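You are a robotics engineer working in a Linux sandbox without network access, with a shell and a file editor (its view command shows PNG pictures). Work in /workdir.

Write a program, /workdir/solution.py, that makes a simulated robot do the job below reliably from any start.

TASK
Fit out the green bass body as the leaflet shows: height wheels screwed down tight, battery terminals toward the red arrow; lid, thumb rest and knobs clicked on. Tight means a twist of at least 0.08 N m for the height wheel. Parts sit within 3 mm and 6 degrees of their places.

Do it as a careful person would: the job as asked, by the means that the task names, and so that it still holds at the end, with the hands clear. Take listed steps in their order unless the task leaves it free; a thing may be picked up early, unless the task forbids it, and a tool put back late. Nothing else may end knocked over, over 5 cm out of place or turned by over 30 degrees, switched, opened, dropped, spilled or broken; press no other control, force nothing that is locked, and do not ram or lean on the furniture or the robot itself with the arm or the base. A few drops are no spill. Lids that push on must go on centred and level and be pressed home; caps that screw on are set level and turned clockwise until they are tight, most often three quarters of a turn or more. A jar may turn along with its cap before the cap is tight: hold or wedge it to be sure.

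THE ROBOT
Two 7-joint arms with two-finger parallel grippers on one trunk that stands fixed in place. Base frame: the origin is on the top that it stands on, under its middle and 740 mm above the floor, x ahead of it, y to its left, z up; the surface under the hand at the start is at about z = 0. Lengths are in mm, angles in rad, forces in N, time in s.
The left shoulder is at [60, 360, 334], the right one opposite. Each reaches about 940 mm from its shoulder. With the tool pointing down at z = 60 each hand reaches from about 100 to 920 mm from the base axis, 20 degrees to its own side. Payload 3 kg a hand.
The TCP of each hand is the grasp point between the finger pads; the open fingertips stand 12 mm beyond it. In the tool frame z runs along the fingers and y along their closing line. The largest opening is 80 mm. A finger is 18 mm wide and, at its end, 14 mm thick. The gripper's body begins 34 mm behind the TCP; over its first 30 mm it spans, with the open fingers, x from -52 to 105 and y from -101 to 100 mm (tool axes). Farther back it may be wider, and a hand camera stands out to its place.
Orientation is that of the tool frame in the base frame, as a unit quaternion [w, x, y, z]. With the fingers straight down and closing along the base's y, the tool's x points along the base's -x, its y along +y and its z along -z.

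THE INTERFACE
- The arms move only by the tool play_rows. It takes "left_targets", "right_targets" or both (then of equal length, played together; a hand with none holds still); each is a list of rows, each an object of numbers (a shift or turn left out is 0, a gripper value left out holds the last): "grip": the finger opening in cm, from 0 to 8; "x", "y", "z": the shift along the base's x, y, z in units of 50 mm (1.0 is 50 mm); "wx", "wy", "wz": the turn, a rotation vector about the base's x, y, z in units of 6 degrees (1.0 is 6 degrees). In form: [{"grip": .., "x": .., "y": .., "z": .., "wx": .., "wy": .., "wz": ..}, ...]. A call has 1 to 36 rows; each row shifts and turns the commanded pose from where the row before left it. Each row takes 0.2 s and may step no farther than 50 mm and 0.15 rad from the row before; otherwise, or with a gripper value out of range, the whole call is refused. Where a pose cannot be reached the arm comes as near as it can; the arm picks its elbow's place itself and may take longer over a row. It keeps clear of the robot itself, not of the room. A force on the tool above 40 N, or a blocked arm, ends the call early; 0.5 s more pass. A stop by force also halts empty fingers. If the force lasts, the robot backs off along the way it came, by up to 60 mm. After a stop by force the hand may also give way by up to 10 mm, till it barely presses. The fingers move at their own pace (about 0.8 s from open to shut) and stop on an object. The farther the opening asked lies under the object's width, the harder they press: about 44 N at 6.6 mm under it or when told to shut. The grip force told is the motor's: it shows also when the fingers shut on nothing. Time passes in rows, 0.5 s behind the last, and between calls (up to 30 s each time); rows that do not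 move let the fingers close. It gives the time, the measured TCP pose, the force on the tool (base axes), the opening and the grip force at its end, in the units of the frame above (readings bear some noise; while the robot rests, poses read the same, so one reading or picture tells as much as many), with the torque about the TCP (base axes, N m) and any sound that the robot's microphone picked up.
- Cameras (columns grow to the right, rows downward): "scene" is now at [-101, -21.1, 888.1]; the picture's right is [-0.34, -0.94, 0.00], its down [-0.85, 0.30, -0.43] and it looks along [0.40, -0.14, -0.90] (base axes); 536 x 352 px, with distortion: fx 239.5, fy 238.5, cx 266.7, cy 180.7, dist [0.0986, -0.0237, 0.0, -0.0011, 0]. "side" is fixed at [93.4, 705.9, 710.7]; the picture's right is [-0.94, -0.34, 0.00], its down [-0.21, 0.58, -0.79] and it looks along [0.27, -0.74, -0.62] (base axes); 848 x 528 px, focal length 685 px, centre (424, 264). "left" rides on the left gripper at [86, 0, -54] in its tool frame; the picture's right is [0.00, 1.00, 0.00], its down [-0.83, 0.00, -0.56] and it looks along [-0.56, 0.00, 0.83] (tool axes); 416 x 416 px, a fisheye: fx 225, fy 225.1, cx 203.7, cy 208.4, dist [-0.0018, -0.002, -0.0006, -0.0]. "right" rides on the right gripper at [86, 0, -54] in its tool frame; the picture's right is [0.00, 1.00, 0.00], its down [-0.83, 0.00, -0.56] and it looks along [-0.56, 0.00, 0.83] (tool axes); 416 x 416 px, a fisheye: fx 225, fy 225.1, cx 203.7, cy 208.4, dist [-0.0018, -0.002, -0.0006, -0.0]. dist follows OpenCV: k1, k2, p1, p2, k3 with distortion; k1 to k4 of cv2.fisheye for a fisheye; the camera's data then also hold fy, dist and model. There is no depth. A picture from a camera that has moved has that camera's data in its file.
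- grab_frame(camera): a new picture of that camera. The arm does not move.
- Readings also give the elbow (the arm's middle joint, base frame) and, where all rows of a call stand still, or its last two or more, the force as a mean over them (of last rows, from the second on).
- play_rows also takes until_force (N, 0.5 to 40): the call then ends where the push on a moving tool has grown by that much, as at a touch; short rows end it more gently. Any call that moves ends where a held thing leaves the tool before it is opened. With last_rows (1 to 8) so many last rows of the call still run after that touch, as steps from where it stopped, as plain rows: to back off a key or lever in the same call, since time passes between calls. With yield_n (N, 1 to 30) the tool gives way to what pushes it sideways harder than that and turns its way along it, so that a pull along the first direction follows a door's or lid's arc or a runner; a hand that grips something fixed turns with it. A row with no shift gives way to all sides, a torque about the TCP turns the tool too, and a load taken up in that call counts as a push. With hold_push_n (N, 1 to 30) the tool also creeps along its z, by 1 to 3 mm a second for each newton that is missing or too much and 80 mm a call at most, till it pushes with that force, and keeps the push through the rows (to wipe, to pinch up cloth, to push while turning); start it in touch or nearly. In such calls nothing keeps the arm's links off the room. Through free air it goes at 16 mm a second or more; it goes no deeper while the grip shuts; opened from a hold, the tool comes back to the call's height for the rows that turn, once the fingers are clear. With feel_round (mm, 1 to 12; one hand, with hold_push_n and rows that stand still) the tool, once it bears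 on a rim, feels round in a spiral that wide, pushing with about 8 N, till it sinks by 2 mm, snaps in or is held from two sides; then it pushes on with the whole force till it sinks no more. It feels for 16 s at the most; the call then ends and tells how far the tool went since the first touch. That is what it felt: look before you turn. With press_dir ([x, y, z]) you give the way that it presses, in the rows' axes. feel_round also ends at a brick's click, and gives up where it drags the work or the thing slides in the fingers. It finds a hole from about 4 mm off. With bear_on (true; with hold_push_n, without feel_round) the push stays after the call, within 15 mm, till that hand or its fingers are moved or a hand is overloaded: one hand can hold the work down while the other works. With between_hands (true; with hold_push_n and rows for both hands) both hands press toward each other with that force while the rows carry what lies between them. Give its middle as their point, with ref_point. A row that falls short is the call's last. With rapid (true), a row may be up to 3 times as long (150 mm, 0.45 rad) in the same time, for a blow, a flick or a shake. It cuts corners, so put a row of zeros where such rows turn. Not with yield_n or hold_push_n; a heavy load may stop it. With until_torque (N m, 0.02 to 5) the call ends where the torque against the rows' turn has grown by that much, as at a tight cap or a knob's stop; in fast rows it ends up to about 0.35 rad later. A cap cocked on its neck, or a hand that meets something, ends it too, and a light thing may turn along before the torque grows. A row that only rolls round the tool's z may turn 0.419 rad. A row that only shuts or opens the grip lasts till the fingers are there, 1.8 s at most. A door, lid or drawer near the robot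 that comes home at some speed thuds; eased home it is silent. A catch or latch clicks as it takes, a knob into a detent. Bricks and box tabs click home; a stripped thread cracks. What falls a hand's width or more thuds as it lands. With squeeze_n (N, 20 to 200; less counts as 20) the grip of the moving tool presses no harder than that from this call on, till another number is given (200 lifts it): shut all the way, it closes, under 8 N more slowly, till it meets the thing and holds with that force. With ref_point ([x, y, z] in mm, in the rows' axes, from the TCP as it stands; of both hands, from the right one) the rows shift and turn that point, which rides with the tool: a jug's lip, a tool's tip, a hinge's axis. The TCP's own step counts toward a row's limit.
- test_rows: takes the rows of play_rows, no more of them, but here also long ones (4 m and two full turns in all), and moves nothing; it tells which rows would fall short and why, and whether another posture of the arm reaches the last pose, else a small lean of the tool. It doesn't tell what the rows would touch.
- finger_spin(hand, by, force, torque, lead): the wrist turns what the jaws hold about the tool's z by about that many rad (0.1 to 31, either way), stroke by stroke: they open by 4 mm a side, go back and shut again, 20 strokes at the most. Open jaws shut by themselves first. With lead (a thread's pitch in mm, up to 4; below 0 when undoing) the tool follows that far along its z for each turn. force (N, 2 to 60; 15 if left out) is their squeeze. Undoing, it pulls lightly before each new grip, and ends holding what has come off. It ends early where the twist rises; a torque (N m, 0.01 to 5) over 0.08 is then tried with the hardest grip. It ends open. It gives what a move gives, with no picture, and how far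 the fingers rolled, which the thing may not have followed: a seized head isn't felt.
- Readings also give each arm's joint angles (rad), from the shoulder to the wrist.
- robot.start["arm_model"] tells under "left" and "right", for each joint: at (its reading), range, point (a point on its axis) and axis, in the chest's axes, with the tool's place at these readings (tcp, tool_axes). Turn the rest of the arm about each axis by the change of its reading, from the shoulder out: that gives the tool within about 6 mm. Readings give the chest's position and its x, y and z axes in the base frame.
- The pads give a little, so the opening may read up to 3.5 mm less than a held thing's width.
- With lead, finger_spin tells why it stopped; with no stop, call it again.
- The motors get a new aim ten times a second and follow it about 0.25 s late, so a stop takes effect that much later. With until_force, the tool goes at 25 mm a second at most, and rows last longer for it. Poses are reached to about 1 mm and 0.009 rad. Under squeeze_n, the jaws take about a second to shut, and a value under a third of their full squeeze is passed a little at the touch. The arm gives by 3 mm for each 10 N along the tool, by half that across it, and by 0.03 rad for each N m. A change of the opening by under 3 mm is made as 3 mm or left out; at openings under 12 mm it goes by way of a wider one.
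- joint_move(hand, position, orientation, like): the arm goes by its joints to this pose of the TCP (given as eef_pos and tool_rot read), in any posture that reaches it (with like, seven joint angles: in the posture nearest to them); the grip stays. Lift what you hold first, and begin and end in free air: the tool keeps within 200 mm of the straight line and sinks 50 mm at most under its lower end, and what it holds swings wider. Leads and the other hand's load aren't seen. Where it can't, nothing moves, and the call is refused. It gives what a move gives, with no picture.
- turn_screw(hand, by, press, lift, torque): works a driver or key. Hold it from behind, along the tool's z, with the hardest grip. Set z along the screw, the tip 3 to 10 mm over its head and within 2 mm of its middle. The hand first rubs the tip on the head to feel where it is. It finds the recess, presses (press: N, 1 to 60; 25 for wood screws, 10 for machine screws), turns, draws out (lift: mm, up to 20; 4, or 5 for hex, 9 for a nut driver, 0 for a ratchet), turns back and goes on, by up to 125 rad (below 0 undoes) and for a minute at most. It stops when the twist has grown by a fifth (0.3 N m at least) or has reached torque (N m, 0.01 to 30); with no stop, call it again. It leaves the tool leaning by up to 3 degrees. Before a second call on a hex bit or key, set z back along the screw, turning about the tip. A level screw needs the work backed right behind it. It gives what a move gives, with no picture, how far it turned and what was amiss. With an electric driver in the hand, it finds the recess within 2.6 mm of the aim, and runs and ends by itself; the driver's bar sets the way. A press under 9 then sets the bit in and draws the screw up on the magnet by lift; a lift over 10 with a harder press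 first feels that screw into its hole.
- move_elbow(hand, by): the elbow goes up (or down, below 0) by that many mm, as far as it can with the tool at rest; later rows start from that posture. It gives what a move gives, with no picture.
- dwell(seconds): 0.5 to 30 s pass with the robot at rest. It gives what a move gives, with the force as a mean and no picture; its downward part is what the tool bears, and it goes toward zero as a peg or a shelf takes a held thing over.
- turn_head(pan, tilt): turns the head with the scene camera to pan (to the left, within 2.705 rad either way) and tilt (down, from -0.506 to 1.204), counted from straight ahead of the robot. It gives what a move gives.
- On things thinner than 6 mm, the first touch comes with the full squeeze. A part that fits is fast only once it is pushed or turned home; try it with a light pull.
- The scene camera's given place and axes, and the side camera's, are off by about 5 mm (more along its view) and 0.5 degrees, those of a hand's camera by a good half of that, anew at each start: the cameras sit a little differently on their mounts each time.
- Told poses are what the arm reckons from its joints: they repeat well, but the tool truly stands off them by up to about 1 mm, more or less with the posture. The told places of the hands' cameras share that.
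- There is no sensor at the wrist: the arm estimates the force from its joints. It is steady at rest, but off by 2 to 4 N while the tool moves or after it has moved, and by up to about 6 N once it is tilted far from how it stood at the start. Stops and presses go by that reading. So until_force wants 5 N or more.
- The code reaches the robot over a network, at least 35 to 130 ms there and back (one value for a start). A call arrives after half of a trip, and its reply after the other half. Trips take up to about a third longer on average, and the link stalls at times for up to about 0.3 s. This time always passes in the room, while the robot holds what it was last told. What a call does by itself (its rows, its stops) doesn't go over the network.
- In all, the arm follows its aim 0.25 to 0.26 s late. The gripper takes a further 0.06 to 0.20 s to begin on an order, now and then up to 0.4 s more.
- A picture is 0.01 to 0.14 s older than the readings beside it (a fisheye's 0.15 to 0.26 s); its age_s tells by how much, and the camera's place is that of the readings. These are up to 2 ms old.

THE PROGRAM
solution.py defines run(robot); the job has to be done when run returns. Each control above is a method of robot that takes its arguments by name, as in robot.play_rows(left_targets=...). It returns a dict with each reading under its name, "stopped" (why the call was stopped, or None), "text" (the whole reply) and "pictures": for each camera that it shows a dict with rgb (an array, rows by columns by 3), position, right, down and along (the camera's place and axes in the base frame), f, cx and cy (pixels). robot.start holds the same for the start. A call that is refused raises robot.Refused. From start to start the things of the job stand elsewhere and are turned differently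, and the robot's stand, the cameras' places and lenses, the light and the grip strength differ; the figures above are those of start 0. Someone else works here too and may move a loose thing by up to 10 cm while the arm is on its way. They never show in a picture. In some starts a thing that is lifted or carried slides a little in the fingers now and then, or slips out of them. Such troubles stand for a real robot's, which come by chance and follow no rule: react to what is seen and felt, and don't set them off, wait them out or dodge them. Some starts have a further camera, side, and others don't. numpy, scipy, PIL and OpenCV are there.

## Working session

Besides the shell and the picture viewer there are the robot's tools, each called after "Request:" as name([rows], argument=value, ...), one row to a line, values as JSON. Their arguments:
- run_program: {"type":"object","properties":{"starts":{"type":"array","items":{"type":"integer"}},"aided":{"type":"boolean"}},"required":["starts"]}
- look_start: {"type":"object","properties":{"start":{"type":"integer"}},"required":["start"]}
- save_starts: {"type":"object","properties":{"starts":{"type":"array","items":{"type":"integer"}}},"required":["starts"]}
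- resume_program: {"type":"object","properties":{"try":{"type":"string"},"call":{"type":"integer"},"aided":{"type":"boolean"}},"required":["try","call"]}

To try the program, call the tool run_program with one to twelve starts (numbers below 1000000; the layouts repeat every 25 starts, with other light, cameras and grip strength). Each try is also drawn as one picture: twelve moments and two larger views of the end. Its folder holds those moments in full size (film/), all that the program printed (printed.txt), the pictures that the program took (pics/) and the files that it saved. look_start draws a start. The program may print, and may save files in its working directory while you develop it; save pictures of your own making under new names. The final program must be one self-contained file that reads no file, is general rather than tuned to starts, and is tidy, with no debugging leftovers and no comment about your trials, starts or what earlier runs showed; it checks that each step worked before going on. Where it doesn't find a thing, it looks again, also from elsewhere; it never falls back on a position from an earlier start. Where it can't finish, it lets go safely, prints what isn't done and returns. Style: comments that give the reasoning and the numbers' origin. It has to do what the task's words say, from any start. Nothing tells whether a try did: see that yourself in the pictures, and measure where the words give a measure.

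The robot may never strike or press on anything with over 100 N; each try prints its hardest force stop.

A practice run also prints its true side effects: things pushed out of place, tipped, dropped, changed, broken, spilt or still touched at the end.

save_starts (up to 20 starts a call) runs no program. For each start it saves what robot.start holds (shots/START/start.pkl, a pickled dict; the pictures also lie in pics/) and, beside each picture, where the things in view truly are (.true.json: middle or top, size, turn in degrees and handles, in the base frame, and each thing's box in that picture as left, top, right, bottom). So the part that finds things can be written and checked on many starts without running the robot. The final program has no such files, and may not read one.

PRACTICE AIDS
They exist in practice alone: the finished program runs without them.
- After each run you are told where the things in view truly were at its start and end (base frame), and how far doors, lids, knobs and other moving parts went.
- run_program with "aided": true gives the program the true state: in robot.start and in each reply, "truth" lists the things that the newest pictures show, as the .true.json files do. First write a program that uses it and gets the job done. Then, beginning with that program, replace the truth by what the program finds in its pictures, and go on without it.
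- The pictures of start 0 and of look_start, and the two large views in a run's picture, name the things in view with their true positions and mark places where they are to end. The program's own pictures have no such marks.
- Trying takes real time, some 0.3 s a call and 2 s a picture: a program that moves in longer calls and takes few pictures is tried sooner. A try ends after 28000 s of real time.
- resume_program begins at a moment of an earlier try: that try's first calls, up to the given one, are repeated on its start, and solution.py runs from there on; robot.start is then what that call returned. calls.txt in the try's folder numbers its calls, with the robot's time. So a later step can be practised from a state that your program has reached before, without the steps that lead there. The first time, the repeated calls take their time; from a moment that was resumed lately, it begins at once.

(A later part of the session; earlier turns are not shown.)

```bash
cd /workdir/dev; cat src/60_job.py
```

```text
# ---------------------------------------------------------------- the job

DROPPED_IN = (PAD, BATTERY)


class Seat:
    """Where a part goes, in the body's frame, and how. The heights are those of its underside:
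    at `entry` it first meets the body or a pin, and at `rest` it is let go, turned or pressed on."""

    def __init__(self, kind, x, y, z, yaw, entry, rest=None, click=False):
        self.kind, self.pose, self.click = kind, lying(x, y, z, yaw), click
        self.entry, self.rest = entry - z, 0.0 if rest is None else rest - z
        self.play = 4.0 if kind in DROPPED_IN else 2.0  # how far off a part may show that lies in it
        self.fastened = click or kind is WHEEL


# The leaflet's order. The fingers don't fit into the cavities, so pads and battery are let go with
# the fingertips 1 mm over the body, well inside their cavities. A wheel stands on its thread at
# about 50 mm. The battery's x points to its terminals, and the red arrow to the body's -y.
SEATS = ([Seat(PAD, 0, y, 26, 0, 45, rest=42) for _, y, _, _ in CAVITIES[:2]]
         + [Seat(PICKUP, 0, y, 37, 0, 45) for _, y, _, _ in CAVITIES[:2]]
         + [Seat(WHEEL, x, y, 45, 0, 67, rest=50) for x, y, _, _ in POSTS]
         + [Seat(BRIDGE, 0, 121.1, 53, 0, 67)]
         + [Seat(SADDLE, x, 121.1, 59, 0, 64) for x in POCKETS]
         + [Seat(THUMB_REST, 78, -1, 45, 90, 53, rest=46, click=True), Seat(TAILPIECE, 0, 177.3, 45, 0, 60)]
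         + [Seat(BATTERY, 104.1, 105.5, 26, -90, 45, rest=37.5), Seat(LID, 104.1, 104, 44, 90, 47, rest=45, click=True)]
         + [Seat(kind, x, y, 47, 0, 57.7, rest=48, click=True)
            for kind, (x, y, _, _) in zip((BLACK_KNOB, BLACK_KNOB, CHROME_KNOB, CHROME_KNOB), SHAFTS)])


class Job:
    def __init__(self, robot):
        self.room = Room()
        self.arms = Arms(robot, self.room)
        self.survey = Survey(self.arms, self.room)
        self.planner = Planner(self.arms, self.room)
        self.hand = "right"
        self.todo = list(SEATS)
        self.lost = []  # things that have to be looked for
        self.misfits = 0  # how often the present seat has not taken a part
        self.seen_off = np.eye(4)  # where the held part shows against its model, as it was gripped

    def fit(self, seat):
        """Gets one part into its seat, whatever has to be put right on the way."""
        troubled, self.misfits = False, 0
        for attempt in range(30):
            if attempt % 10 == 0:
                self.planner.barred.clear()
            try:
                if troubled:
                    self.free_hand()
                troubled = False
                self.find_lost()
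                if self.misfits > 3:
                    break
                if seat not in self.todo:
                    return
                plan = self.next_plan(seat)
                if plan.drag is not None:
                    self.drag(plan)
                elif self.take(plan):
                    if plan.hold.plain:
                        self.put(plan.thing, seat)
                    else:
                        self.set_down(plan.frees)
            except Trouble as why:
                print(f"{seat.kind.name}: {why}")
                troubled = True
        raise Hopeless(f"the {seat.kind.name} would not go into its place")

    def loose(self, kind=None):
        return [thing for thing in self.room.things if thing.seat is None and kind in (None, thing.kind.upright)]

    def tick_off(self, thing, seat, pose):
        thing.pose, thing.seat, thing.fell = self.room.body @ pose, pose, False
        self.todo.remove(seat)

    def next_plan(self, seat):
        """The best plan that the robot agrees to; close to its own body it knows better than the model here."""
        for _ in range(40):
            plan = self.best_plan(seat)
            self.arms.park(OTHER[plan.hand])
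            if all(self.arms.can_reach(plan.hand, tool) for tool in (plan.end, plan.way[0])):
                break
            note("ORACLE", plan.hand, plan.thing.place[:2].round(), plan.cost, plan.hold.plain, plan.drag)
            self.planner.bar(plan.hand, plan.way[-1])
        return plan

    def best_plan(self, seat):
        """The way to take a part for this seat; failing that, to move one or its neighbour into the open."""
        # A fallen part may be in the way of the others, so it goes first. From the body it goes by way of the table.
        things = [thing for thing in self.loose(seat.kind) if thing.fell] or self.loose(seat.kind)
        seat_cost = self.seat_cost(seat)
        plans = [self.planner.choose(thing, proper_holds(thing.kind), seat_cost) for thing in things
                 if thing.kind is not seat.kind or not thing.fell]
        if not any(plan and plan.cost < EASY for plan in plans):
            plans += [self.plan_to_free(thing) for thing in things]
        if not any(plans):
            plans = [plan for thing in things for plan in self.plans_to_make_room(thing)]
        if not any(plans):
            raise NoWay(f"no hand can get at the {seat.kind.name}")
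        return min(filter(None, plans), key=lambda plan: plan.cost)

    def plan_to_free(self, thing, but=()):
        """A pinch is surer than a drag, so that is tried only where no pinch is comfortable."""
        plan = self.planner.choose(thing, awkward_holds(thing), but=but)
        if (not plan or plan.cost > 4) and not thing.on_body:
            drag = self.planner.choose_drag(thing, but)
            if drag and (not plan or drag.cost + 2 < plan.cost):
                plan = drag
        if plan:
            plan.cost += 2.8 + 4 * thing.moves
        return plan

    def plans_to_make_room(self, thing):
        """Plans to move the neighbours within a hand's length; best one that alone is in the way."""
        for other in self.loose():
            if other is not thing and length(other.place - thing.place) < 190:
                plan = self.plan_to_free(other)
                if plan:
                    plan.frees = thing
                    plan.cost += length(other.place - thing.place) / 20 + (0 if self.plan_to_free(thing, [other]) else 20)
                    yield plan

    # -- taking and moving loose parts

    def lose(self, thing):
        """Strikes a part from the list, to be looked for; gives the trouble to raise."""
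        self.room.things.remove(thing)
        self.lost.append(thing)
        return Trouble(f"the {thing.kind.name} is no longer where it was")

    def miss(self, thing):
        """The same for a part that a hand has gone for in vain; what looks like it there is trusted less from now on."""
        self.room.missed.append(copy(thing))
        return self.lose(thing)

    def find_again(self, shots, thing, span=0.0, swing=24):
        """A part's pose as it shows from close by. It is looked for within its own length, and `span` more."""
        kind, before = thing.kind, thing.pose
        span += max(kind.size[0] / 2, 16)
        guesses = [pose for _, pose in islice(part_matches(shots[-1:], kind, before, span, swing, 1.0), 3)]
        if kind is SADDLE:
            guesses.append(next(part_matches(shots[-1:], kind, before @ lying(0, 0, 0, 90), span, 45, 1.0))[1])
        guesses = [before] + [pose for pose in guesses if self.room.things_gap(pose[:3, 3] + UP, [thing]) > 0]
        score, pose = max((judge(shots, kind, guess, by_colour=False) for guess in guesses), key=lambda found: found[0])
        note("find_again", kind.name, score, (inverse(before) @ pose)[:2, 3], yaw_of(inverse(before) @ pose))
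        # Off the wood, one picture of a fallen part tells less than those that it was found in.
        if score < (0.35 if thing.fell else LIKELY):
            raise self.miss(thing)
        return pose if score >= LIKELY else before

    def approach(self, plan):
        """Brings the hand to just short of a part. Tells whether the plan still holds."""
        arms, hand, thing, hold = self.arms, plan.hand, plan.thing, plan.hold
        self.hand = hand
        if arms.opening(hand) < 78:
            arms.grip(hand, 80)
        try:
            arms.travel(hand, plan.way[0], plan.joints)
            shots = [arms.look(hand)]
            before, thing.pose = thing.pose, self.find_again(shots, thing)
            if not alike(before, thing.pose, 5, 15) or slack(self.room, plan.way[-1:], hold.opening, thing)[0] < -1:
                return False
            if not arms.can_follow(hand, [*plan.way[1:], plan.end]):
                raise NoWay(f"the {hand} arm can't get down to the {thing.kind.name} that way")
        except NoWay:
            self.planner.bar(hand, plan.way[-1])
            raise
        if not hold.plain:
            arms.slide(hand, plan.way[0], grip=hold.opening)
            return True
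        arms.slide(hand, plan.way[2], plan.way[3], step=20, grip=hold.opening)
        # The last look is too slanted to measure from, but shows whether the part has been moved meanwhile.
        now = self.find_again(shots + [arms.look(hand)], thing)
        if alike(now, thing.pose, 4, 8):
            return True
        thing.pose = now
        arms.shift(hand, 40 * UP)
        return False

    def come_down(self, plan, goal):
        """Goes on to a pose by the part, and backs off if the hand meets something on the way."""
        arms, hand = self.arms, plan.hand
        start = arms.aim[hand]
        # The fingertips end within 2 mm of the table, so the last rows are short.
        back = unit((start - goal)[:3, 3])
        arms.slide(hand, *(shifted(goal, left * back) for left in (3, 2, 1, 0)), step=4, until_force=10)
        if length((arms.tool(hand) - goal)[:3, 3]) > 3:
            note("met", (arms.tool(hand) - goal)[:3, 3], arms.force(hand), arms.state["stopped"])
            arms.slide(hand, start, step=10)
            self.planner.bar(hand, plan.way[-1])
            raise self.miss(plan.thing)

    def take(self, plan):
        """Grips a part and lifts it. Tells whether that was done, or the plan has to be made anew."""
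        arms, hand, thing = self.arms, plan.hand, plan.thing
        if not self.approach(plan):
            return False
        self.come_down(plan, plan.way[-1])
        # The pad is foam: the lightest grip leaves it its shape.
        arms.grip(hand, 0, squeeze_n=20 if thing.kind is PAD else 200)
        short = plan.hold.span - arms.opening(hand)
        note("grip", thing.kind.name, arms.opening(hand), arms.state[hand + "_grasp_force"])
        # Pad and battery give a little, and a fallen saddle's three sizes are too alike to be sure of.
        give = 9 if thing.kind is PAD else 4.5 if thing.kind.upright is BATTERY else 1.9
        if not -1.2 - 2.7 * thing.fell < short < give + 2.7 * thing.fell:
            arms.grip(hand, plan.hold.opening)
            arms.slide(hand, plan.way[-2], step=10)
            raise self.miss(thing)
        # The jaws have squared the part, and centred it between them.
        place = carry(inverse(arms.tool(hand)), thing.place) * [1, 0, 1]
        thing.in_hand = frame(place, plan.hold.way[-1][:3, :3].T)
        thing.top = thing.in_hand[:3, :3] @ thing.kind.up
        arms.load[hand], arms.held_at[hand] = thing, arms.opening(hand)
        if plan.hold.plain and thing.kind not in DROPPED_IN:
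            seen, _ = fit_held(arms.look(hand).unscreened(), thing.kind, thing.in_hand, (1.5, 0.5, 0.1), (3, 2, 2))
            self.seen_off = inverse(thing.in_hand) @ seen
        arms.shift(hand, 45 * UP, step=12)
        if plan.hold.release is not None:
            thing.kind, thing.in_hand = thing.kind.upright, inverse(plan.hold.release)
        return True

    def drag(self, plan):
        arms, hand, thing = self.arms, plan.hand, plan.thing
        if not self.approach(plan):
            return
        self.come_down(plan, shifted(plan.way[-1], 2.5 * UP))
        # The arm gives 3 mm for each 10 N, so an aim 3.5 mm under the top presses with about 11 N.
        arms.slide(hand, shifted(plan.way[-1], -3.5 * UP), step=2, pressing=True)
        arms.shift(hand, plan.drag, step=4, pressing=True)
        arms.shift(hand, 14 * UP, step=5)
        arms.shift(hand, -35 * plan.way[-1][:3, 2], grip=80)
        before, thing.pose = thing.pose, shifted(thing.pose, plan.drag / 2)
        thing.pose = self.find_again([arms.look(hand)], thing, length(plan.drag) / 2, 90)
        note("dragged", plan.drag, (thing.pose - before)[:3, 3])
        if alike(before, thing.pose, 4, 15):
            self.planner.bar(hand, before @ plan.hold.way[-1])

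    def set_down(self, away_from=None):
        """Lays the held part on open table, or else back where it came from."""
        arms, hand = self.arms, self.hand
        thing = arms.load[hand]
        seat_cost = self.seat_cost(next(seat for seat in self.todo if seat.kind is thing.kind.upright))
        thing.moves, early = thing.moves + 1, 0.0
        for tries_left in reversed(range(5)):
            spot = self.planner.free_spot(hand, thing, seat_cost, away_from) if tries_left else None
            tool = (spot or [thing.pose])[0] @ inverse(thing.in_hand)
            above = shifted(tool, 45 * UP)
            try:
                if spot:
                    arms.travel(hand, above, spot[1])
                elif not np.allclose(arms.tool(hand), above, atol=0.5, rtol=0.1):
                    arms.reach(hand, [above, tool])
                # The part may have slid in the fingers, so it can touch down early.
                arms.slide(hand, shifted(tool, 12 * UP), step=4, until_force=8)
                arms.slide(hand, shifted(tool, -UP), step=1.5, until_force=6)
            except NoWay:
                self.planner.bar(hand, tool)
                continue
            # Much too early, it has met something; but not twice at the same height.
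            before, early = early, (arms.tool(hand) - tool)[2, 3]
            down = early < 8 or abs(early - before) < 1.5
            note("set", tool[:2, 3], early)
            if not (down and spot):
                self.planner.bar(hand, tool)
            if down:
                pose = tool @ thing.in_hand
                self.let_go(hand, 14)
                thing.pose = pose
                arms.shift(hand, 10 * UP - 35 * tool[:3, 2])
                if thing.fell:
                    self.lose(thing)
                return
            arms.slide(hand, above, step=10)
        raise Trouble(f"the {thing.kind.name} could not be set down")

    def let_go(self, hand, wider):
        """Takes the press off the held part and opens the jaws by `wider`."""
        arms = self.arms
        thing, arms.load[hand] = arms.load[hand], None
        thing.pose, thing.in_hand, thing.top = arms.tool(hand) @ thing.in_hand, None, arms.tool(hand)[:3, :3] @ thing.top
        press = (arms.tool(hand) - arms.aim[hand])[2, 3]
        if press > 0.8:
            arms.shift(hand, press * UP, pressing=True)
        arms.grip(hand, max(arms.held_at[hand], jaw_span(thing.kind) if thing.kind is PAD else 0) + wider)
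< truncated lines 289-293 >
...ight = OVER_BODY if beside_body(carry(inverse(self.room.body), place)) < 60 else 65
        if place[2] < height:
            self.arms.shift(hand, (height - place[2]) * UP, step=10)

    def free_hand(self):
        """Gets the working hand empty and into free air."""
        arms, hand = self.arms, self.hand
        thing = arms.load[hand]
        if thing is not None and not arms.holds(hand):
            self.let_go(hand, 14)
            thing.fell, thing.top = True, None
            self.lose(thing)
        self.rise(hand)
        if arms.load[hand] is not None:
            self.set_down()

    def find_lost(self):
        """Gets the list of things right again."""
        while self.lost:
            thing, kind = self.lost[0], self.lost[0].kind.upright
            self.arms.grip(self.hand, 80)
            if not thing.fell:
                # Whoever moves things here moves them by 10 cm at the most.
                self.survey.search([thing.place], 110)
            if self.survey.missing(kind) and not self.fell_into_seat(thing):
                self.take_up(kind, thing.place, thing.top)
            self.lost.pop(0)
        if self.todo and not self.loose(self.todo[0].kind):
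            self.survey.search([], 0)
            if not self.loose(self.todo[0].kind):
                self.take_up(self.todo[0].kind, self.room.body[:3, 3])

    def take_up(self, kind, place, top=None):
        """Finds a part that may have fallen, and lists it; as fitted, if it lies in a seat where that is all it has to do.
        A wheel is taken to lie the way that is nearer to where its `top` pointed."""
        thing = self.survey.find_fallen(kind, place)
        if thing is None:
            raise Hopeless(f"a {kind.name} is not to be found")
        if kind is WHEEL and top is not None and dot(thing.pose[:3, :3] @ thing.kind.up, top) < 0:
            thing.kind = WHEEL_ON_HEAD if thing.kind is WHEEL else thing.kind
            thing.pose, thing.fell = thing.pose @ lying(0, 0, 0, 180), True
        self.room.things.append(thing)
        for seat in self.todo:
            if not seat.fastened and self.lies_in(thing, seat):
                return self.tick_off(thing, seat, seat.pose)

    def lies_in(self, thing, seat):
        off = inverse(self.room.body @ seat.pose) @ thing.pose
        return (thing.kind is seat.kind and length(off[:3, 3]) < seat.play + 1 and off[2, 2] > 0.998
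                and abs(wrap(yaw_of(off), 360 if seat.kind is BATTERY else 180)) < 6)

    def fell_into_seat(self, thing):
        """A part that fell over its seat may be in it, which a look from straight above shows best. If so, it is
        listed: pad and battery as fitted, the others as loose, since that look doesn't tell how deep they are in."""
        kind = thing.kind.upright
        for seat in self.todo if thing.fell else ():
            found = Thing(kind, self.room.body @ shifted(seat.pose, seat.fastened * seat.rest * UP))
            if seat.kind is kind and length((found.place - thing.place)[:2]) < 40 and not self.room.times_missed(found):
                if self.shows_in(seat):
                    found.fell = True
                    self.room.things.append(found)
                    if kind in DROPPED_IN:
                        self.tick_off(found, seat, seat.pose)
                    return True
        return False

    def shows_in(self, seat):
        """Whether the empty hand's camera sees a part in this seat from above."""
        arms, hand = self.arms, self.hand
        arms.park(OTHER[hand])
        in_hand = inverse(plain_holds(seat.kind)[0].way[-1])
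        for hold in (in_hand, in_hand @ lying(0, 0, 0, 180)):
            _, joints, pose = self.seat_way(hand, seat, hold, arms.joints(hand))
            if joints is not None:
                arms.travel(hand, self.over(self.survey.body[hand] @ pose @ inverse(hold)), joints)
                shot = arms.look(hand)
                goal = shifted(self.seat_frame(shot, hand, seat) @ pose, seat.fastened * seat.rest * UP)
                return shows_seated(shot, seat.kind, goal, seat.play)
        return False

    def stand_back(self):
        """Lets go of what may still be held, and takes both hands out of the way."""
        arms = self.arms
        try:
            self.free_hand()
        except Trouble as why:
            print(f"The {self.hand} hand lets go where it is: {why}")
        for hand in (self.hand, OTHER[self.hand]):
            try:
                if arms.load[hand] is not None:
                    arms.shift(hand, (TIP - arms.aim[hand][2, 3]) * UP, step=4, until_force=7)
                    self.let_go(hand, 14)
                self.rise(hand)
                arms.park(hand)
            except Trouble as why:
                print(f"The {hand} arm stays where it is: {why}")

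    # -- fitting parts

    def seat_way(self, hand, seat, in_hand, near=None):
        """The cost, the posture and the seat's frame for the best of the ways that a part fits."""
        best = (np.inf, None, None)
        for swing in (0,) if seat.kind is BATTERY else range(0, 360, 30 if seat.kind.round else 180):
            pose = seat.pose @ lying(0, 0, 0, swing)
            tool = self.survey.body[hand] @ pose @ inverse(in_hand)
            cost, joints = self.arms.posture(hand, [self.over(tool), shifted(tool, seat.rest * UP)], near)
            cost += self.planner.doubt(hand, tool)
            if seat.kind is WHEEL:
                # Folded up close to its base, an arm wanders by several millimetres as it spins.
                cost += max(370 - length((tool[:3, 3] - SHOULDER[hand])[:2]), 0) / 10
            if cost < best[0]:
                best = cost, joints, pose
        return best

    @staticmethod
    def above(tool):
        return shifted(tool, (OVER_BODY - tool[2, 3]) * UP)

    @staticmethod
    def over(tool):
        """Beyond and above a pose at a seat, where the camera sees the seat from nearly straight above."""
        return shifted(tool, turn("z", yaw_of(tool)) @ [60, 0, OVER_BODY - tool[2, 3]])

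    def seat_cost(self, seat):
        """Gives a function: how much worse a hand with a hold works at this seat than the best one would.

        Feeling a part into place takes an easy posture, so strain counts threefold there."""
        def key(hold):
            return seat.kind is BATTERY and abs(yaw_of(hold.way[-1])) > 90

        holds = {key(hold): hold for hold in plain_holds(seat.kind)}
        costs = {(hand, way): self.seat_way(hand, seat, inverse(hold.way[-1]))[0] for hand in HANDS for way, hold in holds.items()}
        least = min(*costs.values(), 20)
        return lambda hand, hold: 3 * (costs[hand, key(hold)] - least)

    def seat_frame(self, shot, hand, seat):
        """The body's frame, as this picture has it round the seat."""
        body = self.survey.body[hand]
        fitted = [thing for thing in self.room.things if thing.seat is not None]
        solids = {thing: carry(body @ thing.seat, thing.kind.corners) for thing in fitted}
        found, share = fit_body([shot], body, seat.pose[:3, 3], list(solids.values()))
        note("body", (inverse(body @ seat.pose) @ found @ seat.pose)[:3, 3], share)
        if seat.kind is SADDLE:
            # The pockets leave a saddle 0.4 mm a side, less than the bridge has on its posts.
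            bridge = next(thing for thing in fitted if thing.kind is BRIDGE)
            pose, share = fit_part([shot], BRIDGE, found @ bridge.seat, solids=[solids[thing] for thing in fitted if thing.kind is SADDLE])
            note("bridge", (inverse(found @ bridge.seat) @ pose)[:3, 3], share)
            found = pose @ inverse(bridge.seat)
        return found

    def put(self, thing, seat):
        """Takes the held part to its seat, makes it fast there and lets go."""
        arms, hand, kind = self.arms, self.hand, thing.kind
        _, joints, pose = self.seat_way(hand, seat, thing.in_hand, arms.joints(hand))
        if joints is None:
            raise NoWay(f"the {hand} arm can't reach the seat")
        tool = self.survey.body[hand] @ pose @ inverse(thing.in_hand)
        over = self.over(tool)
        try:
            arms.travel(hand, over, joints)
            if not arms.can_follow(hand, [self.above(tool), shifted(tool, seat.rest * UP)]):
                raise NoWay(f"the {hand} arm can't get down to the seat that way")
        except NoWay:
            self.planner.bar(hand, tool)
            raise
        for attempt in range(3):
            shot = arms.look(hand)
            slide = 0 if kind in DROPPED_IN else slide_in_hand(shot.unscreened(), kind, thing.in_hand @ self.seen_off)
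            if slide: note("SLID", kind.name, slide)
            goal = self.seat_frame(shot, hand, seat) @ pose
            tool = goal @ inverse(thing.in_hand)
            # The last 7 mm are felt, which leaves room for a slide after that look.
            arms.slide(hand, self.above(tool), shifted(tool, (seat.entry + slide + 7) * UP), step=15)
            snaps = arms.snaps
            if self.insert(seat, tool, slide, attempt > 0) and (not seat.click or self.click_on(tool, snaps)):
                break
            arms.slide(hand, self.above(arms.aim[hand]), over, step=10)
        else:
            # It may not be the right way up after all, so it is to be looked at once it is back on the table.
            self.planner.bar(hand, tool)
            thing.fell, self.misfits = True, self.misfits + 1
            raise Trouble("it would not go home")
        note("in at", (inverse(tool) @ arms.tool(hand))[:2, 3], "yaw", yaw_of(tool) - yaw_of(self.room.body))
        self.let_go(hand, 12)
        if kind is WHEEL and not self.screw_down(goal):
            thing.kind, thing.pose, thing.top = WHEEL_ON_HEAD, self.room.body @ pose, -UP
            thing.fell, self.misfits = True, self.misfits + 1
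            raise Trouble("it finds no thread, so it is to be turned over")
        self.tick_off(thing, seat, pose)
        arms.slide(hand, self.above(arms.aim[hand]), step=12)
        # A snap or the twist has proved what is fastened. The rest may have jumped as the jaws opened.
        if not seat.fastened:
            arms.slide(hand, self.over(tool), grip=80)
            if not shows_seated(arms.look(hand), kind, goal, seat.play):
                self.check_again(thing, seat)

    def check_again(self, thing, seat):
        """Looks at a fitted part from all sides, and opens its seat again if it shows elsewhere."""
        self.room.things.remove(thing)
        try:
            score, found = self.survey.inspect(seat.kind, thing.place, 40)
            if score >= SURE and not self.lies_in(found, seat):
                thing = found
                self.todo.insert(0, seat)
        finally:
            self.room.things.append(thing)

    def insert(self, seat, tool, slide, hunt):
        """Lowers the held part into its seat, and feels for the way in if it catches. Tells whether it is in.

        A part that has slid down in the fingers by `slide` may touch down that much sooner."""
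        arms, hand = self.arms, self.hand
        # An aim 1.5 mm too deep makes sure of the touch, with under 5 N.
        bottom = tool[2, 3] + seat.rest - (0 if seat.kind in DROPPED_IN else 1.5)
        # Heights are right to about 1 mm. What is pressed or screwed home only has to be well on its pin.
        allowed = slide + max(1.6, (seat.entry - seat.rest) / 2 if seat.click else 3 if seat.kind is WHEEL else 0)

        def goes_in():
            if arms.aim[hand][2, 3] > bottom + 1:
                arms.shift(hand, (bottom - arms.aim[hand][2, 3]) * UP, step=1.2, until_force=7)
            short = arms.tool(hand)[2, 3] - tool[2, 3] - seat.rest
            note("down", short, (inverse(tool) @ arms.tool(hand))[:2, 3], arms.force(hand), bool(arms.state["stopped"]))
            return short < allowed

        if goes_in():
            return True
        arms.shift(hand, 0 * UP, hold_push_n=8, feel_round=3)
        if goes_in():
            return True
        for x, y in ((0.8, 0), (-0.8, 0), (0, 0.7), (0, -0.7), (1.6, 0), (-1.6, 0)) if hunt else ():
            start = shifted(tool @ lying(x, y, 0), (seat.entry + slide + 2) * UP)
            arms.slide(hand, shifted(arms.aim[hand], max((start - arms.aim[hand])[2, 3], 2) * UP), start, step=4)
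            if goes_in():
                return True
        return False

    def click_on(self, tool, snaps):
        """Presses harder by steps of 4 N till the part snaps home, and tells whether it did.

        The stiffest part needs 26 N. An aim 11.5 mm beyond the tool presses with 35 N."""
        arms, hand, trace = self.arms, self.hand, []
        for _ in range(15):
            trace.append((round(float((arms.tool(hand) - tool)[2, 3]), 1), round(float(arms.force(hand)[2]))))
            if arms.snaps > snaps or (arms.tool(hand) - arms.aim[hand])[2, 3] > 11.5:
                break
            arms.shift(hand, -1.3 * UP, until_force=40)
            if arms.state["stopped"]:
                break
        note("press", trace, arms.snaps > snaps)
        arms.shift(hand, (arms.tool(hand) - arms.aim[hand])[2, 3] * UP, step=4)
        return arms.snaps > snaps

    def screw_down(self, goal):
        """Spins a wheel down its post till it takes 0.15 N m, nearly twice what is asked. Tells whether it did."""
        arms, hand, rolled, tight = self.arms, self.hand, 0.0, 0
        for _ in range(24):
            try:
                # The hand wanders from stroke to stroke, so it is set back after every half turn. With the
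                # fingertips 4 mm over the body they have the wheel all its way down, and touch nothing else.
                if arms.opening(hand) < WHEEL.size[0] + 5:
                    arms.grip(hand, WHEEL.size[0] + 12)
                arms.aim[hand] = arms.tool(hand)
                arms.slide(hand, tool_at(goal[:3, 3] + (TIP + 4) * UP, yaw_of(arms.tool(hand))), step=4, grip=WHEEL.size[0] + 12)
                reply = arms.call("finger_spin", hand=hand, by=3.5, force=15, torque=0.15, lead=1.25)
            except Trouble as why:
                print(f"height wheel: {why}")
                continue
            arms.aim[hand] = arms.tool(hand)
            rolled += reply["fingers rolled"]
            note("spin", (arms.tool(hand) - goal)[:3, 3], rolled, (reply["stopped"] or "")[:30], arms.opening(hand))
            # The thread is four turns long. A stop much sooner has to come twice.
            tight = tight + 1 if "twist" in (reply["stopped"] or "") else 0
            if tight > (rolled < 20) or rolled > 50:
                break
        return tight > 0


def run(robot):
    job = Job(robot)
    try:
        job.survey.begin()
        while job.todo:
            job.fit(job.todo[0])
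    except (Trouble, Hopeless) as why:
        print(f"Stopped: {why}. Not fitted: " + ", ".join(seat.kind.name for seat in job.todo))
    if job.room.body is not None:
        job.stand_back()
```

```bash
cd /workdir/dev; cat src/40_move.py; sed -n 235,300p src/35_find.py
```

```text
# ---------------------------------------------------------------- moving

TRAVEL = 34.0  # nothing on a travelling hand goes lower: the tallest loose part is 20 mm high
SELF_GAP = 4.0  # the spheres over the links are generous, so little more is asked between them
ARM_GAP = 30.0  # the robot refuses poses that bring one arm much closer than this to the other
HOP = 0.8  # rad; joint_move picks its own way, which is the straight one over a short hop
SWAY = 0.07  # rad; it refuses a hop that tips a loaded hand by much more on the way
COARSE_HAND = np.array([(0, y, z, 22) for y in (-78, 0, 78) for z in (-58, -130)] + [(93, 0, -66, 21)], float)


def upright_posture(hand, bearing, radius, height):
    """The posture with the elbow straight up that holds the tool at this place round the arm's base."""
    place = SHOULDER[hand] * [1, 1, 0] + turn("z", bearing) @ [radius, 0, height]
    choice = postures(hand, tool_at(place, bearing))
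    return choice[(np.abs(choice[:, 2]) + np.abs(choice[:, 4])).argmin()]


# An idle arm waits high up over its own side. The right one has a wall beside it, so it points ahead.
PARKED = {"left": upright_posture("left", 35, 330, 340), "right": upright_posture("right", 0, 330, 340)}


def sway(hand, start, end):
    """How far the tool tips on the straight way between two postures, beyond what its ends make it."""
    along = arm_shape(hand, np.linspace(start, end, 15))[0][:, :3, 2]
    return length(along - unit(np.linspace(along[0], along[-1], 15))).max()


def arm_spheres(hand, joints):
    """Centres and radii of spheres over a whole arm and its hand."""
    tools, centres = arm_shape(hand, joints)
    shell = np.array([(0, y, -70, 48) for y in (-65, 0, 65)]
                     + [(93, 0, -66, 25), (0, 0, -140, 60), (0, 35, -10, 32), (0, -35, -10, 32)], float)
    return np.vstack([centres[0], carry(tools[0], shell[:, :3])]), np.r_[ARM_RADII, shell[:, 3]]


class Arms:
    """Moves the arms clear of the room, in postures of its own choosing."""

    def __init__(self, robot, room):
        self.robot, self.room, self.state = robot, room, robot.start
        self.mount = {hand: MOUNT for hand in HANDS}
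        self.bias = {hand: np.zeros(3) for hand in HANDS}
        self.load = {hand: None for hand in HANDS}
        self.held_at = {}  # the opening that each hand took its load with
        self.snaps = 0  # how many have been heard
        self.wood = {}  # the table's tint in each hand's camera
        self.trail = {hand: [] for hand in HANDS}  # the last postures, which always offer a way back
        # Each move lands some 0.3 mm off its aim, by chance. Rows are therefore counted from the
        # last aim: counted from the reading, they would carry that error on into the next move.
        self.aim = {hand: self.tool(hand) for hand in HANDS}

    def joints(self, hand):
        return np.array(self.state[hand + "_joint angles"])

    def opening(self, hand):
        return self.state[hand + "_gripper_width"]

    def force(self, hand):
        return np.array(self.state.get(hand + "_mean force", self.state[hand + "_wrist_force"]))

    def tool(self, hand):
        """The tool's pose, in the same reckoning as the hand's camera."""
        w, x, y, z = self.state[hand + "_tool_rot"]
        return frame(self.state[hand + "_eef_pos"] + self.bias[hand], Rotation.from_quat([x, y, z, w]).as_matrix())

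    def call(self, name, **arguments):
        try:
            self.state = getattr(self.robot, name)(**arguments)
        except self.robot.Refused as why:
            raise NoWay(f"{name} was refused: {why}") from why
        self.snaps += any("snap" in line for line in self.state["text"].split("\n") if line.startswith("heard"))
        return self.state

    def look(self, camera):
        # A fisheye's picture is up to 0.26 s old, and the arm sways for a moment after a move.
        self.call("dwell", seconds=0.6)
        picture = self.robot.grab_frame(camera=camera)["pictures"][camera]
        if camera not in HANDS:
            return Shot(picture)
        shot = Shot(picture, camera, self.opening(camera))
        shot.pose = shot.tool @ self.mount[camera]
        shot.links, shot.wood = self.links(camera, self.joints(camera)), self.wood.get(camera)
        if self.load[camera] is not None:
            shot.screens = [carry(shot.tool @ self.load[camera].in_hand, self.load[camera].kind.corners)]
        drift = (shot.tool - self.tool(camera))[:3, 3]
        self.bias[camera], self.aim[camera] = self.bias[camera] + drift, shifted(self.aim[camera], drift)
        return shot

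    # -- clearance

    def outline(self, hand, opening=None):
        """Spheres over a hand and what it holds, in the tool frame."""
        spheres = hand_spheres(self.opening(hand) if opening is None else opening)
        load = self.load[hand]
        return spheres if load is None else np.vstack([spheres, load.spheres()])

    def gaps(self, hand, joints, outline, other=None):
        """For rows of joint angles: the least distances from the room and from the robot itself."""
        tools, links = arm_shape(hand, joints)
        shell = carry_all(tools, outline[:, :3])
        points, radii = np.concatenate([links[:, 2:], shell], 1), np.r_[ARM_RADII[2:], outline[:, 3]]
        room = (self.room.furniture_gap(points) - radii).min(1)
        low, low_radii = points[:, 3:], radii[3:]
        own = (self.room.stand_gap(low) - low_radii).min(1)
        low, low_radii = points[:, LOWER_ARM.start - 2:], radii[LOWER_ARM.start - 2:]
        for k in range(3):
            own = np.minimum(own, (length(low - links[:, k, None]) - low_radii - ARM_RADII[k]).min(1))
        centres, sizes = arm_spheres(OTHER[hand], self.joints(OTHER[hand]) if other is None else other)
        apart = (cdist(points.reshape(-1, 3), centres) - sizes).min(1).reshape(len(points), -1)
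        own = np.minimum(own, (apart - radii).min(1) - ARM_GAP)
        return room, own, shell

    def strain(self, hand, joints):
        """How poor postures are: elbow swung aside, joints near their ends, links near things."""
        room, own, _ = self.gaps(hand, joints, COARSE_HAND, PARKED[OTHER[hand]])
        slack = np.minimum(joints - JOINT_MIN, JOINT_MAX - joints)
        cost = (joints[:, 2] ** 2 + 0.12 * joints[:, 4] ** 2 + 60 * (np.maximum(0.16 - slack, 0) ** 2).sum(1)
                + (np.maximum(30 - room, 0) / 15) ** 2 + (np.maximum(35 - own, 0) / 15) ** 2)
        return np.where((room > 1) & (own > SELF_GAP), cost, np.inf)

    def posture(self, hand, tools, near=None):
        """The cost and the angles of the best posture at tools[0] that leads on through the rest."""
        cost, later = None, None
        for tool in reversed(tools):
            joints = postures(hand, tool)
            joints = joints[np.abs(joints[:, 2]) < 1.9]
            if not len(joints):
                return np.inf, None
            own = self.strain(hand, joints) / len(tools)
            if later is not None:
                apart = np.abs(joints[:, None] - later[None]).max(-1)
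                own = own + np.where(apart < 0.9, cost + apart ** 2, np.inf).min(1)
            cost, later = own, joints
        if near is not None:
            cost = cost + 0.35 * np.abs(later - near).max(1)
        return cost.min(), later[cost.argmin()]

    def way_is_clear(self, hand, start, end, care):
        """Whether the straight way between two postures keeps its distance, times `care`, from everything."""
        way = np.linspace(start, end, int(np.abs(end - start).max() / 0.04) + 3)
        outline = self.outline(hand)
        room, own, shell = self.gaps(hand, way, outline)
        low = np.minimum(shell[..., 2] - TRAVEL + 8, self.room.fittings_gap(shell))
        low = (low - outline[:, 3]).min(1)
        # Next to an end that is itself close to something, no more is asked than that end has.
        moved = np.abs(way - start).max(1), np.abs(way - end).max(1)
        for gap, wanted in ((room, 20), (own, 22), (low, 8)):
            need = np.minimum(care * wanted, np.minimum(gap[0] + 15 * care * moved[0], gap[-1] + 15 * care * moved[1]) - 2)
            if (gap < need).any():
                return False
        return True

    def waypoints(self, hand, start, end):
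        """Postures to pass through: above both ends and the way between them, and on an arc round the arm's base."""
        found, bearings = list(self.trail[hand]), []

        def add(tool, near):
            choice = postures(hand, tool)
            if len(choice):
                found.append(choice[np.abs(choice - near).max(1).argmin()])

        for joints in (start, end):
            tool = arm_shape(hand, joints)[0][0]
            out = (tool[:3, 3] - SHOULDER[hand]) * [1, 1, 0]
            home = unit(out) * (420 - length(out))
            bearings.append(np.arctan2(out[1], out[0]))
            for by in (25 * UP, 60 * UP, 150 * UP, 60 * UP + 0.3 * home, 90 * UP + 0.7 * home, -70 * tool[:3, 2]):
                add(shifted(tool, by), joints)
        for joints in np.linspace(start, end, 6)[1:-1]:
            tool = arm_shape(hand, joints)[0][0]
            out = unit((tool[:3, 3] - SHOULDER[hand]) * [1, 1, 0])
            for height, far in product((75, 130), (-40, 0, 50)):
                add(tool_at(tool[:3, 3] * [1, 1, 0] + height * UP + far * out, yaw_of(tool)), joints)
        for bearing in (bearings[0], np.mean(bearings), bearings[1]):
            for radius, height in ((340, 130), (460, 130), (400, 220), (360, 360)):
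                upright = upright_posture(hand, np.degrees(bearing), radius, height)
                for last in (start[6], (start[6] + end[6]) / 2, end[6]):
                    found.append(np.r_[upright[:6], last])
        found = np.array(found)
        room, own, _ = self.gaps(hand, found, self.outline(hand))
        return found[(room > 8) & (own > 8)]

    def route(self, hand, end, refused=()):
        """The quickest clear chain of postures to `end`. Ways are checked only once they are wanted."""
        start = self.joints(hand)
        if not refused and self.way_is_clear(hand, start, end, 1):
            return [end]
        nodes = np.vstack([start, end, self.waypoints(hand, start, end)])
        apart = np.abs(nodes[:, None] - nodes[None])
        for care in (1, 0.4):
            # A joint_move takes 0.8 s and 1.3 s more for each rad of the joint that goes farthest.
            seconds, checked = 0.8 + 1.3 * apart.max(-1) + 0.3 * apart[..., :6].sum(-1), set()
            for here, there in refused:
                seconds[np.ix_(*(np.abs(nodes - joints).max(1) < 0.1 for joints in (here, there)))] = 0
            for _ in range(400):
                _, before = dijkstra(seconds, indices=0, return_predecessors=True)
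                if before[1] < 0:
                    break
                chain = [1]
                while chain[0]:
                    chain.insert(0, before[chain[0]])
                for a, b in zip(chain, chain[1:]):
                    if (a, b) not in checked and not self.way_is_clear(hand, nodes[a], nodes[b], care):
                        seconds[a, b] = seconds[b, a] = 0
                        break
                    checked.add((a, b))
                else:
                    return list(nodes[chain[1:]])
        raise NoWay(f"no clear way for the {hand} arm")

    def has_route(self, hand, end):
        try:
            return bool(self.route(hand, end))
        except NoWay:
            return False

    # -- moves

    def hop(self, hand, tool, like):
        x, y, z, w = Rotation.from_matrix(tool[:3, :3]).as_quat().tolist()
        reply = self.call("joint_move", hand=hand, position=(tool[:3, 3] - self.bias[hand]).tolist(),
                          orientation=[w, x, y, z], like=like.tolist())
        self.aim[hand] = self.tool(hand) if reply["stopped"] else tool
        self.check(hand, reply)

    def travel(self, hand, tool, joints):
        """Goes to a tool pose through free air, and arrives in the given posture."""
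        refused = []
        chain = self.route(hand, joints)
        while chain:
            start, end = self.joints(hand), chain.pop(0)
            self.trail[hand] = self.trail[hand][-7:] + [start]
            # The sway of a hop goes with the square of its length.
            count = max(np.abs(end - start)[:6].max() / HOP,
                        0 if self.load[hand] is None else np.sqrt(sway(hand, start, end) / SWAY))
            try:
                for like in np.linspace(start, end, int(count) + 2)[1:-1]:
                    self.hop(hand, arm_shape(hand, like)[0][0], like)
                self.hop(hand, arm_shape(hand, end)[0][0] if chain else tool, end)
            except NoWay:
                refused.append((self.joints(hand), end))
                if len(refused) > 3:
                    raise
                chain = self.route(hand, joints, refused)

    def check(self, hand, reply, touch_expected=False):
        """Raises the trouble, if any, that a move's reply tells of."""
        if self.load[hand] is not None and not self.holds(hand):
            raise Trouble(f"the {self.load[hand].kind.name} slipped out of the {hand} hand")
        if reply["stopped"] and not touch_expected:
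            raise Trouble(f"the {hand} arm was stopped: {reply['stopped']}")

    def holds(self, hand):
        """Whether the jaws are still as far apart as when they took their load."""
        return abs(self.opening(hand) - self.held_at[hand]) < 2.5 and "left the" not in (self.state["stopped"] or "")

    def reach(self, hand, tools):
        """Travels to tools[0], in a posture that leads on through the others."""
        cost, joints = self.posture(hand, tools, self.joints(hand))
        if not np.isfinite(cost):
            raise NoWay(f"the {hand} arm has no posture for that place")
        self.travel(hand, tools[0], joints)

    def park(self, hand):
        """Takes an arm out of the other's way and out of the head's view."""
        if np.abs(self.joints(hand) - PARKED[hand])[:6].max() > 0.1:
            joints = np.r_[PARKED[hand][:6], np.clip(self.joints(hand)[6], -2.6, 1.0)]
            self.travel(hand, arm_shape(hand, joints)[0][0], joints)

    def rows(self, hand, goals, step, grip=None):
        """Rows for straight moves through these poses, none longer than `step` mm or 0.12 rad."""
        rows, jaws = [], {} if grip is None else {"grip": float(np.clip(grip, 0, 80)) / 10}
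        for start, goal in zip([self.aim[hand], *goals], goals):
            shift = goal[:3, 3] - start[:3, 3]
            twist = Rotation.from_matrix(goal[:3, :3] @ start[:3, :3].T).as_rotvec()
            count = int(max(1, np.ceil(length(shift) / step), np.ceil(length(twist) / 0.12)))
            # The robot rounds each row to 0.1 mm. Rounding the stations instead keeps that from adding up.
            for part in np.diff(np.round(np.outer(np.arange(count + 1) / count, shift), 1), axis=0):
                values = np.r_[part / 50, twist / np.radians(6) / count].tolist()
                rows.append(dict(zip(("x", "y", "z", "wx", "wy", "wz"), values), **jaws))
        return rows

    def slide(self, hand, *goals, step=30.0, grip=None, pressing=False, **options):
        """Moves straight through these poses. Where it is `pressing`, the tool may stay behind its aim."""
        start, rows = self.aim[hand], self.rows(hand, goals, step, grip)
        for first in range(0, len(rows), 36):
            reply = self.call("play_rows", **{hand + "_targets": rows[first:first + 36]}, **options)
            if reply["stopped"]:
                break
        short = (self.tool(hand) - goals[-1])[:3, 3]
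        if "row's line" in (reply["stopped"] or ""):
            way = unit((goals[-1] - start)[:3, 3])
            self.aim[hand] = shifted(goals[-1], way * dot(short, way))
        elif reply["stopped"] or length(short) > 4 and not (pressing or options):
            note("RESYNC", short)
            self.aim[hand] = self.tool(hand)
        else:
            self.aim[hand] = goals[-1]
        self.check(hand, reply, touch_expected=pressing or bool(options))

    def shift(self, hand, by, step=15.0, **options):
        self.slide(hand, shifted(self.aim[hand], by), step=step, **options)

    def grip(self, hand, opening, **options):
        """Moves the jaws. Where a fingertip bears on something, that may stop them; the arm has then given way."""
        for _ in range(2):
            if not self.call("play_rows", **{hand + "_targets": [{"grip": float(np.clip(opening, 0, 80)) / 10}]}, **options)["stopped"]:
                return
            self.aim[hand] = self.tool(hand)

    def can_follow(self, hand, tools):
        """Whether the robot itself expects to get through these poses, one after the other."""
        rows = self.rows(hand, tools, 20)[:36]
        return "would fall short" not in self.robot.test_rows(**{hand + "_targets": rows})["text"]

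    def can_reach(self, hand, tool):
        """Whether the robot knows of any posture at this pose that keeps clear of its own body."""
        return "no clear posture" not in self.robot.test_rows(**{hand + "_targets": self.rows(hand, [tool], 1000)})["text"]

    def links(self, hand, joints):
        """Spheres over all of the robot that may come into this hand's picture."""
        centres, radii = arm_spheres(OTHER[hand], self.joints(OTHER[hand]))
        return np.vstack([centres, arm_shape(hand, joints)[1][0, :-3]]), np.r_[radii, ARM_RADII[:-3]]
    """The places where a fallen part of one kind may be, the likeliest first."""
    guesses, places = [], []
    for shot, rest, level in product(shots, kind.rests, (0, BODY_TOP + 4)):
        near = lying(*(shot.eye + shot.aim)[:2] / 2, level)
        for score, pose in islice(part_matches([shot], rest, near, 1.1 * (shot.eye[2] - level), 90, 1.5), 40):
            beside = beside_body(carry(inverse(room.body), pose[:3, 3]))
            if (beside < 0) == (level > 0) and room.things_gap(carry(pose, 4 * UP)) > 0 and shows(shot, room, rest, pose):
                guesses.append((score + colour_score(shot, rest, pose, True) + glint_score(shot, rest, pose), pose[:3, 3]))
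    for score, place in sorted(guesses, key=lambda guess: -guess[0]):
        if score > 0.25 and all(length(place - other) > 20 for other in places):
            places.append(place)
    return places


FLAT, ASLANT = [np.eye(3)], [turn(axis, degrees) for axis in "xy" for degrees in (15, 30)]


def settle(shots, kind, pose):
    """Improves a rough pose in all six ways, by fits from either side of the best so far."""
    share = 0
    for step in np.tile(np.diag([6, 4, 4, 0.25, 0.12, 0.08]), (2, 1)):
        fits = [fit_part(shots, kind, nudged(pose, side * step), (4, 4, 4, 0.15, 0.1, 0.1), (6, 4, 3, 2)) for side in (1, -1)]
        pose, share = max((pose, share), *fits, key=lambda fit: fit[1])
    return pose


def fallen_fits(shots, room, kind, place, span, slants):
    """Yields the ways that a part may lie near one place, from pictures of it from all sides: score and thing."""
    def colour(rest, pose):
        return np.mean([colour_score(shot, rest, pose, True) for shot in shots])

    # It may lie in a cavity, on a fitted part or against the body's side.
    by_body = beside_body(carry(inverse(room.body), place)) < span + kind.size[0] / 2
    levels = range(2, 70, 6) if by_body else (0,) if slants is FLAT else (2, 8, 14)
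    for rest in kind.rests:
        guesses = [(score + colour(rest, pose), pose) for level, slant in product(levels, slants)
                   for score, pose in islice(solid_matches(shots, rest, lying(*place[:2], level), span, slant), 4)
                   if may_lie_at(room, rest, pose)]
        # The outline leaves open which way its top points, and that of a small part is all but square.
        swings = range(0, 180 if rest.up[2] else 360, 180 if rest.round or rest.size[0] > 30 else 90)
        for _, guess in sorted(guesses, key=lambda guess: -guess[0])[:3]:
            footprint = Thing(rest, guess).footprint()
            on_table = slants is FLAT and room.open_table(footprint).all() and room.things_gap(footprint).min() > 1
            if on_table:
                guess[2, 3] = 0
            for swing, aslant in product(swings, (True,) if slants is ASLANT else (False,) if on_table else (False, True)):
                pose, tilt = guess @ lying(0, 0, 0, swing), 0.1 if aslant else 1e-3
                if slants is ASLANT:
                    pose = settle(shots, rest, pose)
                pose, _ = fit_part(shots, rest, pose, (3, 3, 1e-3 if on_table else 3, tilt, tilt, 0.15))
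                score, pose = judge(shots, rest, pose, by_colour=False)
                note("fit", kind.name, rest.up, pose[:3, 3], yaw_of(pose), np.degrees(np.arccos(min(pose[2, 2], 1))), score, colour(rest, pose), hollow_score(shots, rest, pose))
                score += hollow_score(shots, rest, pose) + np.mean([knurl_score(shot, rest, pose) for shot in shots])
                thing = Thing(rest, pose)
                thing.fell = rest is not kind or not on_table
                # A tilt lets any model fit a little better, so it has to be earned.
                if may_lie_at(room, rest, pose):
                    yield score + colour(rest, pose) - 0.15 * aslant - 0.2 * room.times_missed(thing), thing


def shows_seated(shot, kind, pose, play):
    """Whether a picture shows a part's top where it is at this pose, to `play` mm and 6 degrees."""
    found, share = refine([shot], pose, lambda eye: kind.top, (3, 3, 0.2, 1e-3, 1e-3, 1e-3 if kind.round else 0.1),
                          (6, 4, 3, 2, 2), lambda shot: shot.rgb)
    note("SEATED", kind.name, (inverse(pose) @ found)[:3, 3], yaw_of(inverse(pose) @ found), share, colour_score(shot, kind, found, True))
    return alike(pose, found, play, 6) and share + colour_score(shot, kind, found, True) > 0.35
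```

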